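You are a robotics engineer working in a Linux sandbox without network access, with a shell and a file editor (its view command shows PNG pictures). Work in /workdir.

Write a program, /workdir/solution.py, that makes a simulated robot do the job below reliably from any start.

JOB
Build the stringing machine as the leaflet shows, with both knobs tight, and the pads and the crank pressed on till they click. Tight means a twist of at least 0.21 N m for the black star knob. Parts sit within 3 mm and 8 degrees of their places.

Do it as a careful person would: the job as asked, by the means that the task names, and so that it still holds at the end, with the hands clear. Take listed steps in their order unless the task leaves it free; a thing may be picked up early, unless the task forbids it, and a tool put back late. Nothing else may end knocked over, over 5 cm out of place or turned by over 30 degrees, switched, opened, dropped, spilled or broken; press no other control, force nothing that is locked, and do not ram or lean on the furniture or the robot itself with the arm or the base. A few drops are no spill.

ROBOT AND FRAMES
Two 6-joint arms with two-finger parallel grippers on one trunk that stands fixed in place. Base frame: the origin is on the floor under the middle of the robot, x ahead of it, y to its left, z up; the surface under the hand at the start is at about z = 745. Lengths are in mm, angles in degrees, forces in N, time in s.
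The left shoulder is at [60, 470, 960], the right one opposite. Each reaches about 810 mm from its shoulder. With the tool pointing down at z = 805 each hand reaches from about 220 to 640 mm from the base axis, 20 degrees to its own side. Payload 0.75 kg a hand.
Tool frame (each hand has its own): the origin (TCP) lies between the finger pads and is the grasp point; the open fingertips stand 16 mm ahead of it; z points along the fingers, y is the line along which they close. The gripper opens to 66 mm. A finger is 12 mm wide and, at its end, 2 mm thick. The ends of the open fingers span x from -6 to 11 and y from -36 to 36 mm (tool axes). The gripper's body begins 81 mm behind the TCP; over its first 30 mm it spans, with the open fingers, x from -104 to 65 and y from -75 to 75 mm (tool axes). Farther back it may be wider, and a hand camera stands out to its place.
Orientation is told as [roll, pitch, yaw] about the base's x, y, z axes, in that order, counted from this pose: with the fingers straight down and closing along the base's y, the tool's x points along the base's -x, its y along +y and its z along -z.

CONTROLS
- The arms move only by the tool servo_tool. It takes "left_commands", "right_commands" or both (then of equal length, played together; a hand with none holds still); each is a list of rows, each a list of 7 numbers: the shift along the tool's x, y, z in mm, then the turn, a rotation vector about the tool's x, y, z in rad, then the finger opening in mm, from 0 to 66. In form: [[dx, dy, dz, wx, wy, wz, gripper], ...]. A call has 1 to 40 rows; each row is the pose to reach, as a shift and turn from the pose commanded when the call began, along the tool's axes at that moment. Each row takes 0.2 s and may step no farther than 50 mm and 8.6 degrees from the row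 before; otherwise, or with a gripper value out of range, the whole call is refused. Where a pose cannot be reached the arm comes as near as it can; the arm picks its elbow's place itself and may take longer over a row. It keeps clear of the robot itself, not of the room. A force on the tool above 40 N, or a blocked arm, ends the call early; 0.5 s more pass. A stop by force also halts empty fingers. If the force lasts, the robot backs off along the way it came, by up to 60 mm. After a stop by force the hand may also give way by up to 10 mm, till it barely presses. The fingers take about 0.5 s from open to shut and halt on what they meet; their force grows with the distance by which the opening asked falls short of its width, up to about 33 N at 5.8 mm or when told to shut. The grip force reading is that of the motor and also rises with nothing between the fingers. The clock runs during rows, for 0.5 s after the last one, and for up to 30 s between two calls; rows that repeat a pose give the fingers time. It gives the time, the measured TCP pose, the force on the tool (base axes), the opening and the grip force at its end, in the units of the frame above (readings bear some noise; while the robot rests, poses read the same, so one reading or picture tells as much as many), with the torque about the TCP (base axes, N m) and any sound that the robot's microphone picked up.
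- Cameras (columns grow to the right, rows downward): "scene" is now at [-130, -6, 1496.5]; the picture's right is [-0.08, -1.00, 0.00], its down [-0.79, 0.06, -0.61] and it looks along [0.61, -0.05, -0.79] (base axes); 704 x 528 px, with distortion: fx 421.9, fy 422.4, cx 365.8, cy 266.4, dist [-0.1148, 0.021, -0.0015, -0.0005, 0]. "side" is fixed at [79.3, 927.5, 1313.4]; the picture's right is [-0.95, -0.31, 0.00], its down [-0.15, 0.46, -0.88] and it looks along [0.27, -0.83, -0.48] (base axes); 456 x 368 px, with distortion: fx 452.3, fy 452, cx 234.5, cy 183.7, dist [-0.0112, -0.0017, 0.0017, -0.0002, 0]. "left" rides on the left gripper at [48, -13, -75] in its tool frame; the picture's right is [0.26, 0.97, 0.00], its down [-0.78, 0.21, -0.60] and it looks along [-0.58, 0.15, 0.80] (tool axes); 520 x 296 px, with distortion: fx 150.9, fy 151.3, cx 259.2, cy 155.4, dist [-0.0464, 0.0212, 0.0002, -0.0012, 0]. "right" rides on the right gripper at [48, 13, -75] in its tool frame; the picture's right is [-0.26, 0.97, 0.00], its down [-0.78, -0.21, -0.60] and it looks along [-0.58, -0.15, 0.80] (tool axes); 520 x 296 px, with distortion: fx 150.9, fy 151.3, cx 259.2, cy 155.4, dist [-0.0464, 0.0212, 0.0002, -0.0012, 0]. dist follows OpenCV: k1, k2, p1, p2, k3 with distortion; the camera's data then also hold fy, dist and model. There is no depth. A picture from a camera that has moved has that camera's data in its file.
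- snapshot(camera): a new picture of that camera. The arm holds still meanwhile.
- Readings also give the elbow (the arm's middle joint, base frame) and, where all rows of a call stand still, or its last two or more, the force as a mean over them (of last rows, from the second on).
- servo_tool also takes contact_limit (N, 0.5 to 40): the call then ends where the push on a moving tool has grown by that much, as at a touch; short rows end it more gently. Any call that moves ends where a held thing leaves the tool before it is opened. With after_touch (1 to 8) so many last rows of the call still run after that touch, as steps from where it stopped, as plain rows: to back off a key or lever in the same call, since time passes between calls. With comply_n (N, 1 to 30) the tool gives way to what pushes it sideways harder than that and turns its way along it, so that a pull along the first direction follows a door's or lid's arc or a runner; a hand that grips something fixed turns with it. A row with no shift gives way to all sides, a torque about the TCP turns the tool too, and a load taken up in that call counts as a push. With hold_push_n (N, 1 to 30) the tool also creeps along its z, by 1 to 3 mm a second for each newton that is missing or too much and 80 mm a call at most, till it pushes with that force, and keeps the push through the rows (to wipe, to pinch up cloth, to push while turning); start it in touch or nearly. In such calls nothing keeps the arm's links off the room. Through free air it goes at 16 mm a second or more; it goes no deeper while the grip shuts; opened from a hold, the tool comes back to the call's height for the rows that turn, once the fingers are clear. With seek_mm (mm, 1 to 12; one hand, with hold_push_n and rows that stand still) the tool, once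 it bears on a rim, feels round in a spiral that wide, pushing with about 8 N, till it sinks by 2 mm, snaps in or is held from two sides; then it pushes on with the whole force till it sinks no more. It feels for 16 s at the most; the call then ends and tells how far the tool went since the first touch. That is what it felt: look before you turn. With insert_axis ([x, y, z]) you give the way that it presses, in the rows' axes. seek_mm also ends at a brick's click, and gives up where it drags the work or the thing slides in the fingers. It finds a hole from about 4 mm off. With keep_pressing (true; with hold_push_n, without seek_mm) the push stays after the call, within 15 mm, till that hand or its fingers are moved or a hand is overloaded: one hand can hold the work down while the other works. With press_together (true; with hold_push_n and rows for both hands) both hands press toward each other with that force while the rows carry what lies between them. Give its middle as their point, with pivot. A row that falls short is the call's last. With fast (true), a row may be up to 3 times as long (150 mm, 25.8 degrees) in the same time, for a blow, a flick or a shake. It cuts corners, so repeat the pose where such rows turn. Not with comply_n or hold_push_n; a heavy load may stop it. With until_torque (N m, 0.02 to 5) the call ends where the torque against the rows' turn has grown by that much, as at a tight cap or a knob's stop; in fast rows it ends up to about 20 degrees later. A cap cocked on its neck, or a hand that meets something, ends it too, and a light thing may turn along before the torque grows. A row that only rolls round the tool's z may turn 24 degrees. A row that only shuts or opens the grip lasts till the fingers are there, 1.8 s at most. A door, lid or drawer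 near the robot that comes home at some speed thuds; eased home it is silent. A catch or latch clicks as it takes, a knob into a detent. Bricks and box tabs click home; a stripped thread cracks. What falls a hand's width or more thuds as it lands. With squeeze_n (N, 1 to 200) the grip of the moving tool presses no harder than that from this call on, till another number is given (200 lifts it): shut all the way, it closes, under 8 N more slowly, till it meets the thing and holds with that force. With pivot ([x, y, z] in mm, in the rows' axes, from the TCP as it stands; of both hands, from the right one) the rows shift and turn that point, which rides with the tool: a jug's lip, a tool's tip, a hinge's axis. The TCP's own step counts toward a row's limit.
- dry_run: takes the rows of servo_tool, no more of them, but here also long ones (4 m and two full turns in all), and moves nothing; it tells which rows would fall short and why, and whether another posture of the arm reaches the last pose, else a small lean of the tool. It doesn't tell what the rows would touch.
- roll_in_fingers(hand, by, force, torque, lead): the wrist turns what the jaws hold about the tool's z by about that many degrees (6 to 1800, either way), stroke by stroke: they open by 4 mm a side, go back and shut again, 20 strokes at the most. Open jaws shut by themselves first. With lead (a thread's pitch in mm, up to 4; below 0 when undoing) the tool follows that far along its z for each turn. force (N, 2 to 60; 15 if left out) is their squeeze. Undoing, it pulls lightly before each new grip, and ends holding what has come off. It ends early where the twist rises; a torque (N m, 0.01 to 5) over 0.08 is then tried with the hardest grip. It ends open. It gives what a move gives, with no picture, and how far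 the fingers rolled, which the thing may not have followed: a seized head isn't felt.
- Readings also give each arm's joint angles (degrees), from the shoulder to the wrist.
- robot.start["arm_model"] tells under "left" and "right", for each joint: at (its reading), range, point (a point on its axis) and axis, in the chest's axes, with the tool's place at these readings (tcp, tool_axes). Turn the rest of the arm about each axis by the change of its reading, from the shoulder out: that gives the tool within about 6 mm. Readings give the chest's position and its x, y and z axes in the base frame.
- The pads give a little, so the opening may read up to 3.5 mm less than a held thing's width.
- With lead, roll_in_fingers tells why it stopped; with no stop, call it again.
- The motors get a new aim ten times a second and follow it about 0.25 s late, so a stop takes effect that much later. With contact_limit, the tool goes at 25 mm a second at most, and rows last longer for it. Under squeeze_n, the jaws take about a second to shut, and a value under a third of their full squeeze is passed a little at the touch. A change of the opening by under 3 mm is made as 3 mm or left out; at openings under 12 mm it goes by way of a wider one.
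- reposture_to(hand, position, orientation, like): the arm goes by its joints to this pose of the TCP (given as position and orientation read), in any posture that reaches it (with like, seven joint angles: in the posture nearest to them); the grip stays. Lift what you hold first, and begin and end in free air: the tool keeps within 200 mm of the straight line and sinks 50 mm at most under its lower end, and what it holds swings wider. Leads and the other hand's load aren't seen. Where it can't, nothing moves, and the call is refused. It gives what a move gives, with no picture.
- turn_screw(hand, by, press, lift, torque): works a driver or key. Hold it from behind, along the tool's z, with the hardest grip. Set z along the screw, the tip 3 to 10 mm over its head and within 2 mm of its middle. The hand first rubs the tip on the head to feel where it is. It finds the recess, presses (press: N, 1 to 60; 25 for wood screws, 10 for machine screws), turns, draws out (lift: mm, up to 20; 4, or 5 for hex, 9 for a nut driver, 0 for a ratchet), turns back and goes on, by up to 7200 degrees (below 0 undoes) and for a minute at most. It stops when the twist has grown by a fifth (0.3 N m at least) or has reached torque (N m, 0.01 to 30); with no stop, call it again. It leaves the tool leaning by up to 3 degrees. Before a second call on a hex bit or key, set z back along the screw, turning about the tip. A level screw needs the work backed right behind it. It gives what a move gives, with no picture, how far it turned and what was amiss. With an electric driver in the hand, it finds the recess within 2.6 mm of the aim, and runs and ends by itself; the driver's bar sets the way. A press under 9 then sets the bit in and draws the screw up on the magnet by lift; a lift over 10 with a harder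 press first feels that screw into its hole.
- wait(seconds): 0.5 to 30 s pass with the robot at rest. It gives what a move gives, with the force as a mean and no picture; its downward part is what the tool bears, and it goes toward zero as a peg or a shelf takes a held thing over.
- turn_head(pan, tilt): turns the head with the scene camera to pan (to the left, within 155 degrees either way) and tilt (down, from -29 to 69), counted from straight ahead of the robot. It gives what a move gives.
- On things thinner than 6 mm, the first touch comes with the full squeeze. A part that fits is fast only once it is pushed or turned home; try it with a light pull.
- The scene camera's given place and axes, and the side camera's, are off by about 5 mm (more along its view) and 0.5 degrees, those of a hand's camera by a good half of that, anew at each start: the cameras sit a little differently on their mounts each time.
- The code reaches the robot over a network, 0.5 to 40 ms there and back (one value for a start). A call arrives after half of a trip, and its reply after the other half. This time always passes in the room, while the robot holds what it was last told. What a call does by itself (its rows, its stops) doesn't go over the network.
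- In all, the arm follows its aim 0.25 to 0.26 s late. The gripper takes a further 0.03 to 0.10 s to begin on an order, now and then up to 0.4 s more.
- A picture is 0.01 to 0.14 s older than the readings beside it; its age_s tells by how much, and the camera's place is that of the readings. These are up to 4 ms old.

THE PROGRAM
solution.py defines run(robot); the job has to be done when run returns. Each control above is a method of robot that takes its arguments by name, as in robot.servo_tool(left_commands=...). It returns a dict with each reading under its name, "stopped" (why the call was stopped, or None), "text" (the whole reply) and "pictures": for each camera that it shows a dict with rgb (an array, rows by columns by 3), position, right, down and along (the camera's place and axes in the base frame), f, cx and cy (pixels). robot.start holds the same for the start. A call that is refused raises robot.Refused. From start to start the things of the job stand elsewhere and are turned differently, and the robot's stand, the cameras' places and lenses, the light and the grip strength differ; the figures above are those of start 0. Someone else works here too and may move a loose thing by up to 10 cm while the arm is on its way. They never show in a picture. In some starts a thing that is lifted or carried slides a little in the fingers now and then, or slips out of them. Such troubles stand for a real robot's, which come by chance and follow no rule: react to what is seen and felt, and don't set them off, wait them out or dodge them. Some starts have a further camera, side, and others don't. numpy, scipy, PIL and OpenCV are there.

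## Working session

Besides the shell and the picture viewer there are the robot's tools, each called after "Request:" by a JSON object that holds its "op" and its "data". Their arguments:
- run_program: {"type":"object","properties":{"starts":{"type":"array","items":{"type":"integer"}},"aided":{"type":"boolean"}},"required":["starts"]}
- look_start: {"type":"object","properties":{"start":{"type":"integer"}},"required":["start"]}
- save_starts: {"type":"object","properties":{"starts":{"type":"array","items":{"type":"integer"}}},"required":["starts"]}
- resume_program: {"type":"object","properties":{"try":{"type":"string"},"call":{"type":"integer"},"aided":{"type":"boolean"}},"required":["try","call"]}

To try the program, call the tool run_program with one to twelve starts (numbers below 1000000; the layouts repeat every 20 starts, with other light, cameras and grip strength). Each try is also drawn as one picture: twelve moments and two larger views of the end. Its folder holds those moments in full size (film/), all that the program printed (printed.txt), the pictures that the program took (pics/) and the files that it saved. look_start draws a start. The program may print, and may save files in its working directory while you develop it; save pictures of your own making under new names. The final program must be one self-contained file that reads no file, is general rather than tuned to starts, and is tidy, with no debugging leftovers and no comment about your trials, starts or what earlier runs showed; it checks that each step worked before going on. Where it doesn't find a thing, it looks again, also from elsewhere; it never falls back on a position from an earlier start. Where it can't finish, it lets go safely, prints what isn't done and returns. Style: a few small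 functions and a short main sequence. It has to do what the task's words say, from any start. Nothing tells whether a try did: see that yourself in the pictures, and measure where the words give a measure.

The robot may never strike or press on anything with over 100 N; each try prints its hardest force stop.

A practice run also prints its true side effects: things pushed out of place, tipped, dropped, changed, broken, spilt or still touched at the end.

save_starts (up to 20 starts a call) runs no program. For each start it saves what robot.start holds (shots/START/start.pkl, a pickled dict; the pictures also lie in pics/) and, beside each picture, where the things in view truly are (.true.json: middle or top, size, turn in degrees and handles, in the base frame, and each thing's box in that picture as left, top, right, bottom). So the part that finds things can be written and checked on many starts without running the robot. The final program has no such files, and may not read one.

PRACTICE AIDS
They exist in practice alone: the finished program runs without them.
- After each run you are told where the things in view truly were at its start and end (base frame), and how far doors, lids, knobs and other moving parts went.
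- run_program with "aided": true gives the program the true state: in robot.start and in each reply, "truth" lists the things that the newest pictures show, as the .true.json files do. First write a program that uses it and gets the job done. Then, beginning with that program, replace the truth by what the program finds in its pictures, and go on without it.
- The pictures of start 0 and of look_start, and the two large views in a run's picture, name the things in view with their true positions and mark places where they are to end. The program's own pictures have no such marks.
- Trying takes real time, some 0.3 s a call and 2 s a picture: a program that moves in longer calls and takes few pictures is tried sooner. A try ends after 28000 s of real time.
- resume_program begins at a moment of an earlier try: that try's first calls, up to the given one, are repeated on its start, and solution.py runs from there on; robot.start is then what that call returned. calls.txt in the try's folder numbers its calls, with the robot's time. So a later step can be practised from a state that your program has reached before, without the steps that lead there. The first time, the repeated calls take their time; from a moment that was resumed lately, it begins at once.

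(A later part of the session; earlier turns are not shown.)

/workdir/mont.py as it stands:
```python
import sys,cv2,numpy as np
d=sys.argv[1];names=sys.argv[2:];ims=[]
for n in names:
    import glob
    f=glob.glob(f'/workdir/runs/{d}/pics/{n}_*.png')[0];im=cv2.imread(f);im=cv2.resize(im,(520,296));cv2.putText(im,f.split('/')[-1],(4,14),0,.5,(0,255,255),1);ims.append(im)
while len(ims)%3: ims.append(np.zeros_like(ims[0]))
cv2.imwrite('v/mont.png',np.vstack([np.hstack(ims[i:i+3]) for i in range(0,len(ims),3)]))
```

View /workdir/fork_264.png

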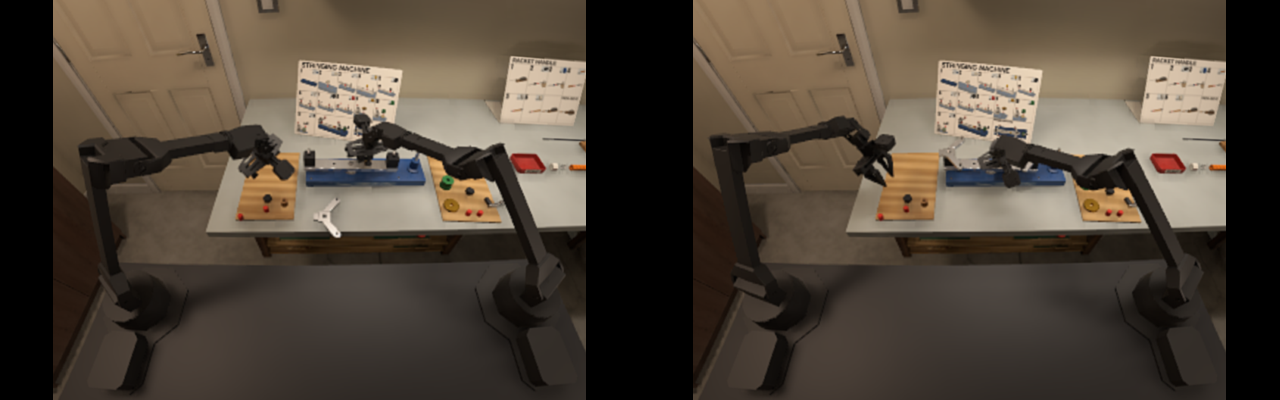

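```bash
cd /workdir && ls runs/065_start264/pics | awk -F_ '$1+0>=240 && $1+0<=310' | grep png | tr '\n' ' '; python mont.py 065_start264 308 310 319 328 342 344 353 361 377 379 391 397 402 408 410; sed -n '/^def free_spots/,/^def fetch/p' solution.py | head -90; sed -n '/^def table_spots/,/^class /p' solution.py | head -20; grep -n "def ground" -A14 solution.py; grep -n "^BOARDS\|^BOARD\|^PLATE" -A2 solution.py
```

```text
257_left.png 266_left.png 273_left.png 275_left.png 278_left.png 287_right.png 295_right.png 308_right.png 310_right.png def free_spots(world, part, near):
    """Level places with room round them: the nearest to the given spot and a few more, spread out."""
    spots, radius = table_spots(world, spacing=25), min(part.shape.radius, 55)
    local = carry(inverse(world.base.pose), spots)
    spots = spots[(abs(local[:, :2] - [60, -35]) < [460, 165]).all(1) & (spots[:, 0] > 250)]
    rim = level(circle(radius + 12, sides=12), 0)
    spots = np.array([np.r_[spot[:2], world.ground(spot + rim)[0]] for spot in spots if not np.ptp(world.ground(spot + rim))])
    things = np.vstack([carry(b.pose, b.shape.points) for b in world.things([part, *world.boards]) + world.furniture])
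    gaps = cKDTree(things[:, :2]).query(spots[:, :2])[0] - radius
    chosen = []
    for k in np.argsort(np.linalg.norm(spots - near, axis=1) / 8 - np.minimum(gaps, 70)):
        if gaps[k] > 12 and len(chosen) < 7 and all(np.linalg.norm(spots[k] - other) > 70 + 15 * len(chosen) for other in chosen):
            chosen.append(spots[k])
    return chosen


def stops_for(world, part, near, **options):
    """Stations where the part can be set down and taken anew; a heavy one has none."""
    kind, stops = part.kind, []
    for spot, axes in itertools.product(free_spots(world, part, near), kind.attitudes(kind.steady_rests)):
        at = shifted(laid(kind.shape, axes, 0), spot)
        even = not np.ptp(world.ground(carry(at, kind.shape.points)))
        if even and not kind.grips.load and world.room([Body(kind.shape, shifted(at, Z * 12))], [part], 10) > 9:
            stops.append(Station(world, part, at, 55, True, **options))
    return stops


def best_chain(source, goal, stops):
    """The cost and the cheapest legs (from, to, arm, grip) that take a part to its goal, set down at stops on the way."""
    costs = source.grips.costs
    least = {station: station.costs.min(1) for station in (source, goal, *stops)}
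    while True:
        ahead = [(least[goal] + costs, None)]
        table = np.array([least[stop] for stop in stops])
        for _ in range(2 if stops else 0):
            onward = table + (table + ahead[-1][0]).min((1, 2), keepdims=True) + 8
            ahead.append((onward.min(0) + costs / 4, onward.argmin(0)))
        totals = [(least[source] + cost).min() for cost, _ in ahead]
        if np.isinf(min(totals)):
            return np.inf, []
        legs, here = [], source
        for cost, via in ahead[int(np.argmin(totals))::-1]:
            arm, grip = np.unravel_index((least[here] + cost).argmin(), cost.shape)
            legs.append((here, goal if via is None else stops[via[arm, grip]], int(arm), int(grip)))
            here = legs[-1][1]
        unchecked = [(station, station.choice(*leg[2:])) for leg in legs for station in leg[:2]
                     if station.choice(*leg[2:]) not in station.openings]
        if not unchecked:
            return min(totals), legs
        station, index = unchecked[0]
        station.check(index)
        least[station] = station.costs.min(1)


def next_leg(world, part, goal):
    """The first leg of the part's way to its goal, and the cost of the whole way."""
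    source = Station(world, part, part.pose, 60, True)
    cost, legs = best_chain(source, goal, [])
    if cost > 18:
        cost, legs = best_chain(source, goal, stops_for(world, part, part.middle()))
    return cost, legs


def drawn_back(tool, by):
    """The tool raised and drawn back along its fingers."""
    return shifted(tool, by * unit(Z - tool[:3, 2]))


def poke_at(world, arm, spot, keep_off=(), without=()):
    """The cost and the tool pose that set the shut fingertips on the spot, well away from the bodies in keep_off."""
    choices, best = [], (np.inf, None)
    for out, aside, roll in itertools.product(range(-6, 67, 6), range(-40, 41, 10), range(-165, 166, 30)):
        axes = hand_axes(arm, spot, out, aside, roll)
        tips = np.array([[x, y, FINGER_TIP] for x in (1, 10.5) for y in (2, -2)]) @ axes.T
        tool = pose(spot - tips[tips[:, 2] < tips[:, 2].min() + 1].mean(0), axes)
        cost = strain(arm.joints_to(np.array([tool, drawn_back(tool, 40)]))).max()
        choices.append((cost + (np.arccos(-axes[2, 2]) / (25 * DEG)) ** 2 + world.staleness(tool), tool))
    for cost, tool in sorted(choices, key=lambda choice: choice[0]):
        if cost >= best[0]:
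            break
        housing, *fingers = hand_at(shifted(tool, Z * 5), 0)
        wide = world.room([housing], without, 25)
        if wide > 10 and world.room(fingers, without, 5) > 3.5:
            cost += (25 - wide) ** 2 / 40 + (40 - clearance([housing, *fingers], keep_off, 40)) ** 2 / 200
            best = min(best, (cost, tool), key=lambda choice: choice[0])
    return best


def holding_pose(world, arm, work):
    """Where the arm can hold the bar down so that it doesn't tip while the other hand presses at work, or None."""
def table_spots(world, wide=False, spacing=50):
    """Spots over the boards and the table round them where parts may lie; if wide, also over the deck and farther out."""
    spots = carry(world.base.pose, [(x, y, 15) for x in range(-440, 580 + 50 * wide, spacing)
                                    for y in range(-270, 200 + 100 * wide, spacing) if wide or x < -165 or x > 275 or y < -70])
    along, behind, _ = carry(inverse(world.furniture[1].pose), spots).T
    return spots[(spots[:, 0] > world.furniture[0].pose[0, 3] + 205) & ((abs(along) > 225) | (behind < -25))]


# ---------------------------------------------------------------- kinds of parts and where to take them

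PAD_MIDDLE = 2.0
FINGER_TIP = 16.0


def grip_at(spot, across, width, depths, cost=0.0, flips=(1,), middle=PAD_MIDDLE):
    """Grips (tool pose in the part's frame, width, cost) that close across a spot, coming from all sides."""
    across = np.array(across, float)
    for flip, angle, (rank, depth) in itertools.product(flips, range(0, 360, 10), enumerate(depths)):
        along = spin(across * angle * DEG) @ (X if across[2] else -Z)
        axes = np.array([np.cross(across * flip, along), across * flip, along]).T
917:    def ground(self, points):
918-        """The height of the table, the board, the base or the bar under each point."""
919-        heights = np.full(len(points), TABLE)
920-        for body in (*self.boards, self.base, *(part for part in self.built if part.shape is BAR)):
921-            slab, local = body.shape.hulls[0], carry(inverse(body.pose), points)
922-            heights[((local > slab.min(0)) & (local < slab.max(0)))[:, :2].all(1)] = body.pose[2, 3] + slab[:, 2].max()
923-        return heights
924-
925-    def room(self, bodies, without=(), within=25.0):
926-        """The least gap between the bodies and everything else."""
927-        lowest = min(carry(body.pose, body.shape.corners)[:, 2].min() for body in bodies)
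928-        return clearance(bodies, self.things(without) + self.furniture + self.other_hand, min(within, lowest - TABLE))
929-
930-    def moving_with(self, arm, tool):
931-        return hand_at(tool, arm.opening) + ([Body(arm.held.shape, tool @ arm.in_hand)] if arm.held else [])
453:BOARD = 9.0
454-DECK = 33.7
455-BUSH, SPINDLE, POST = (60, 0), (236.5, 0), 150
--
465:BOARDS = {1: Shape([prism(oblong(-165, 165, -99.7, 99.7), 0, BOARD)], spacing=6),
466-          -1: Shape([prism(oblong(-165, 165, -104.7, 104.7), 0, BOARD)], spacing=6)}
467-
--
506:PLATE = Shape([prism(oblong(-100, 181, -630, 630), 700, 834)] + [prism(oblong(-60, 175, y - 85, y + 85), 834, 866) for y in (470, -470)],
507-              spacing=12)
508-LEAFLET = Shape([np.array([[x, y, z] for x in (-212.5, 212.5) for y, z in ((0, 0), (151, 262), (170, 0))])], spacing=12)
```

View /workdir/v/mont.png

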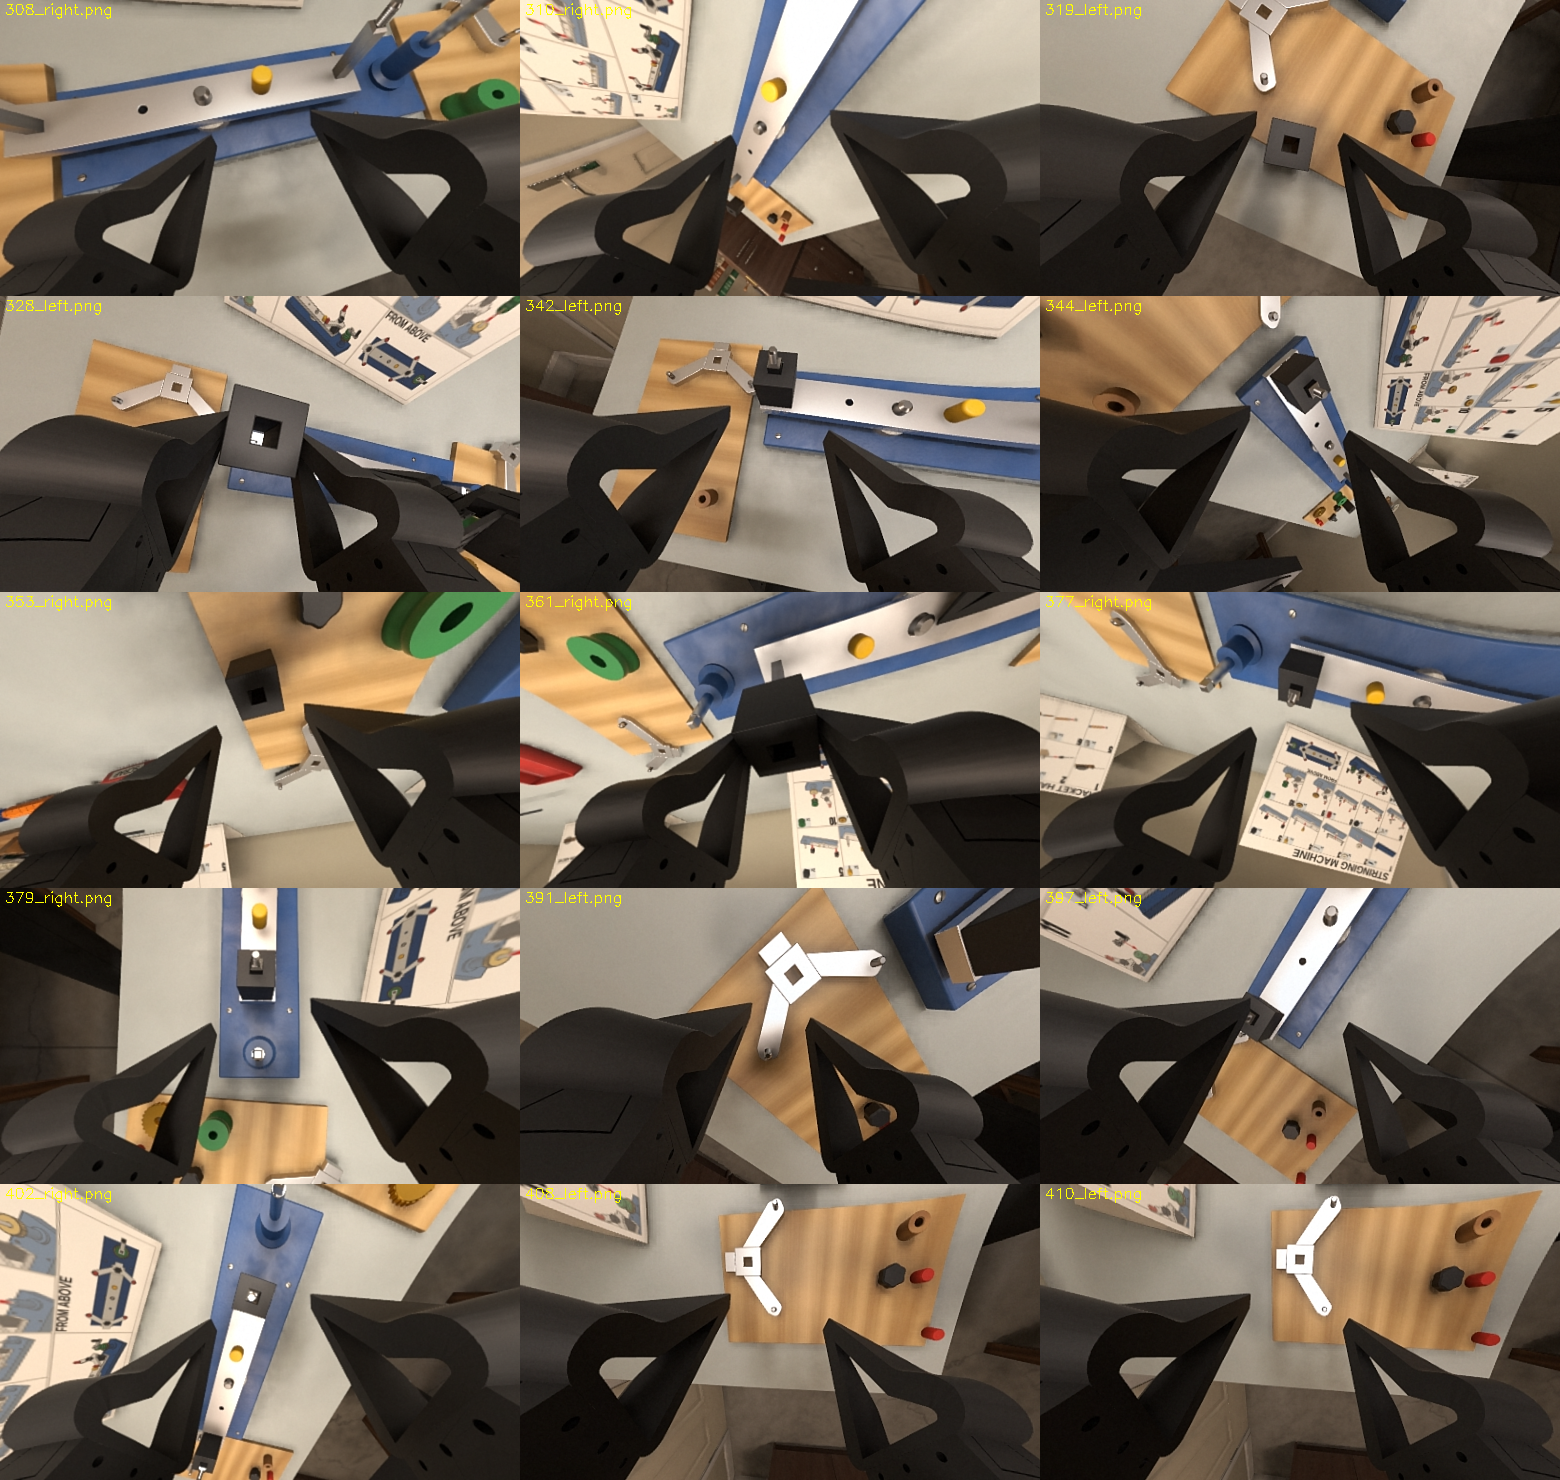

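```bash
cd /workdir && awk '$2>1115 && $2<1130' runs/065_start264/calls.txt; L=$(ls runs/065_start264/pics | awk -F_ '$1+0>=411 && $1+0<=560' | grep png | cut -d_ -f1 | sort -n | head -18 | tr '\n' ' '); echo $L; python mont.py 065_start264 $L; cat runs/065_start264/pics/412_left.json | head -c 700
```

```text
404 1123.4 s servo_tool
405 1126.5 s servo_tool
406 1126.5 s snapshot
407 1128.5 s servo_tool
412 414 422 430 439 441 444 457 465 487 489 494 504 512 514 517 519 528
{"position": [594.1, 158.3, 1003.7], "right": [-0.9778, 0.1557, -0.14], "down": [0.1199, 0.9645, 0.2354], "along": [0.1717, 0.2134, -0.9618], "f": 150.9, "cx": 259.2, "cy": 155.4, "fy": 151.3, "dist": [-0.0464, 0.0212, 0.0002, -0.0012, 0], "model": "radial", "age_s": 0.026}
```

View /workdir/v/mont.png

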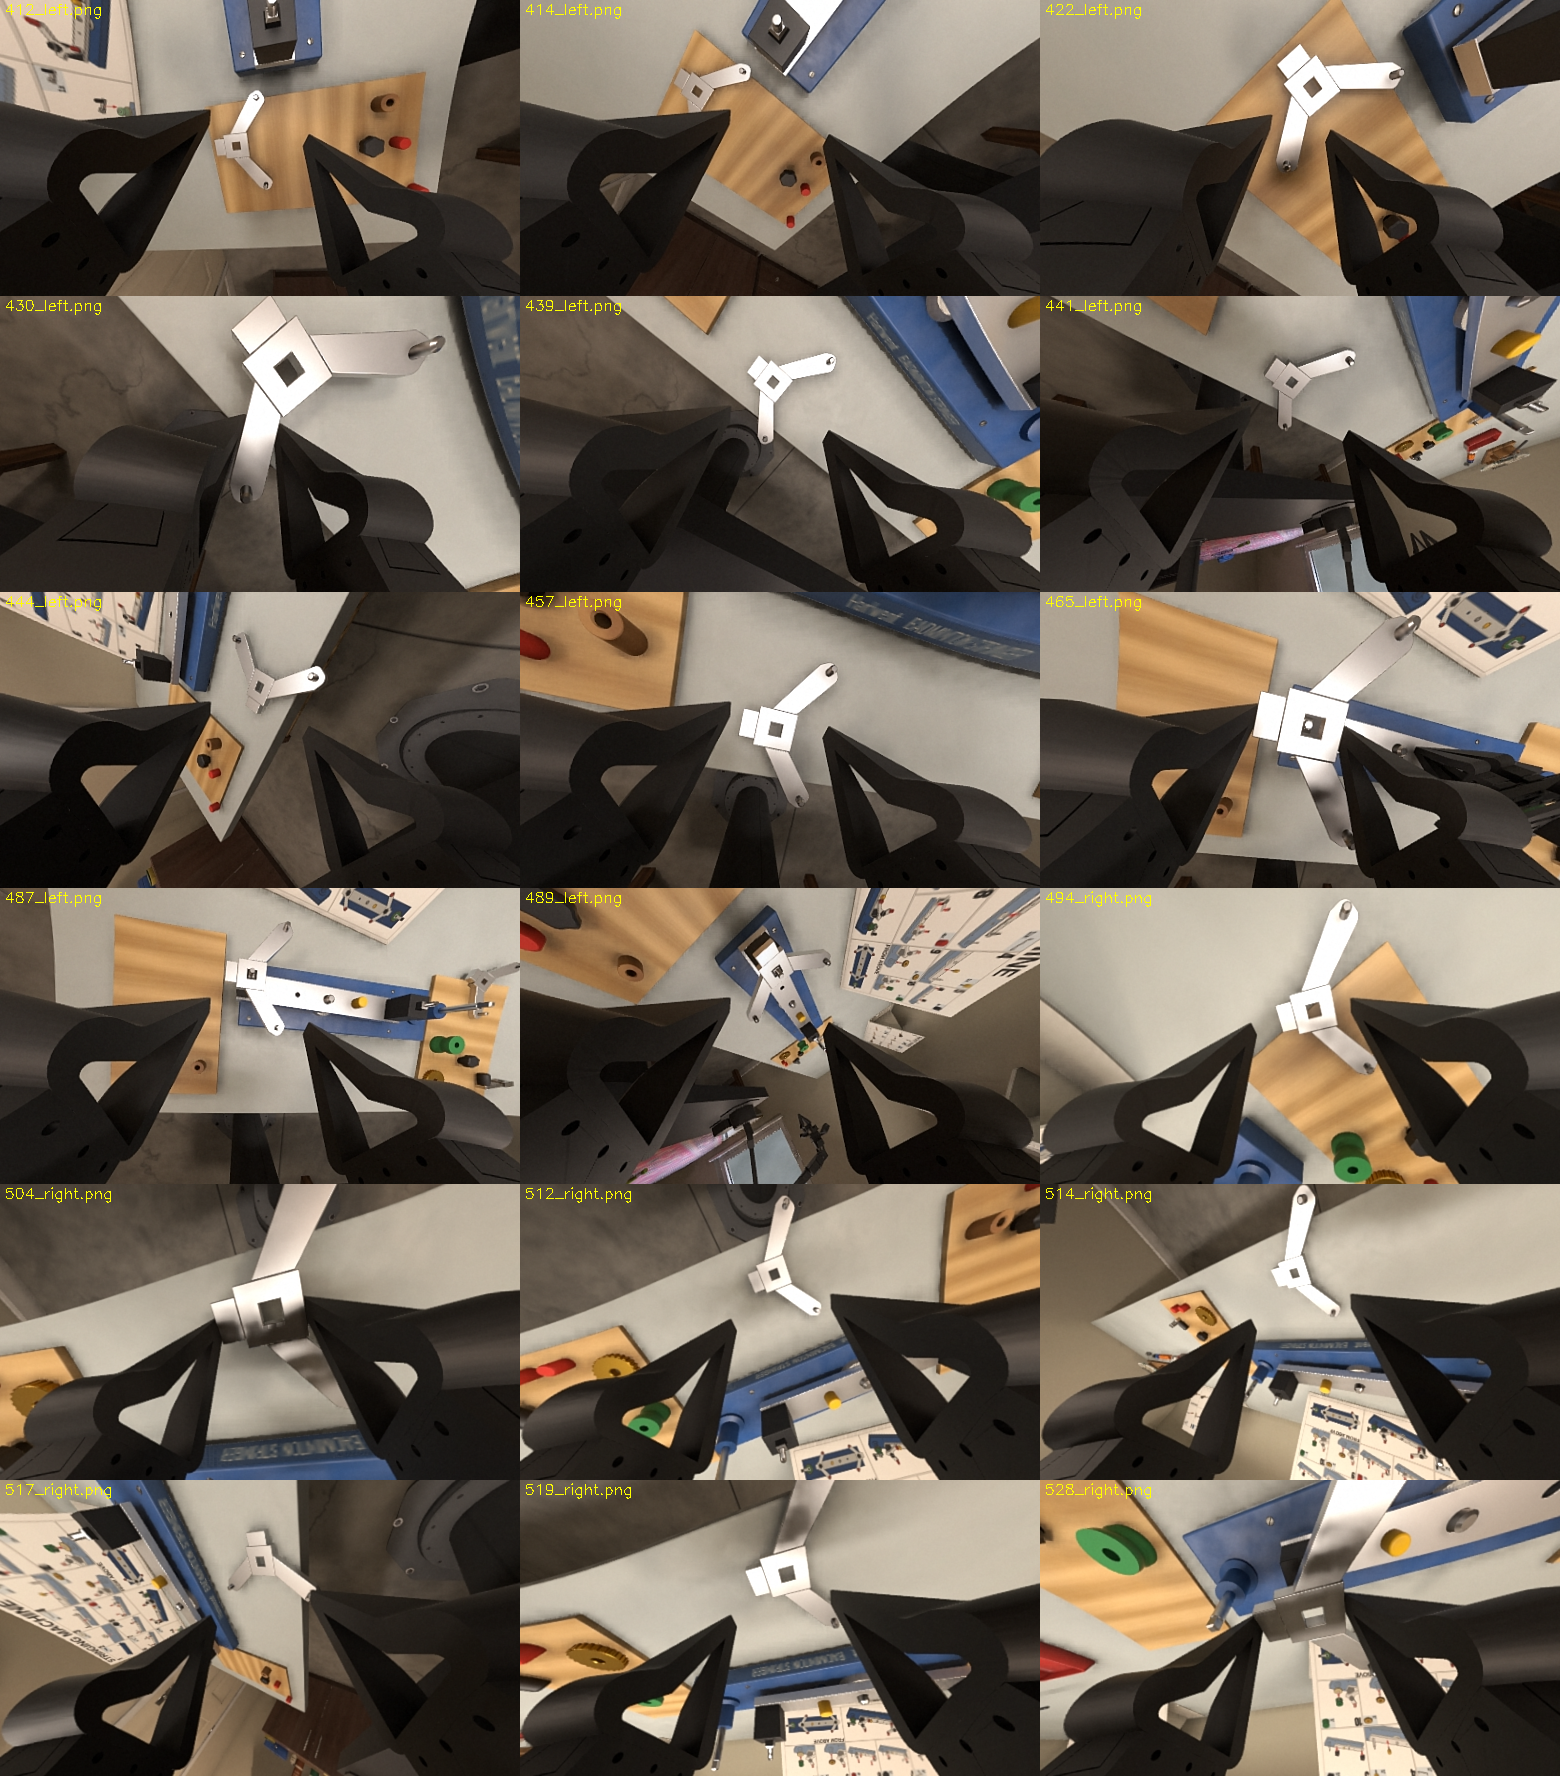

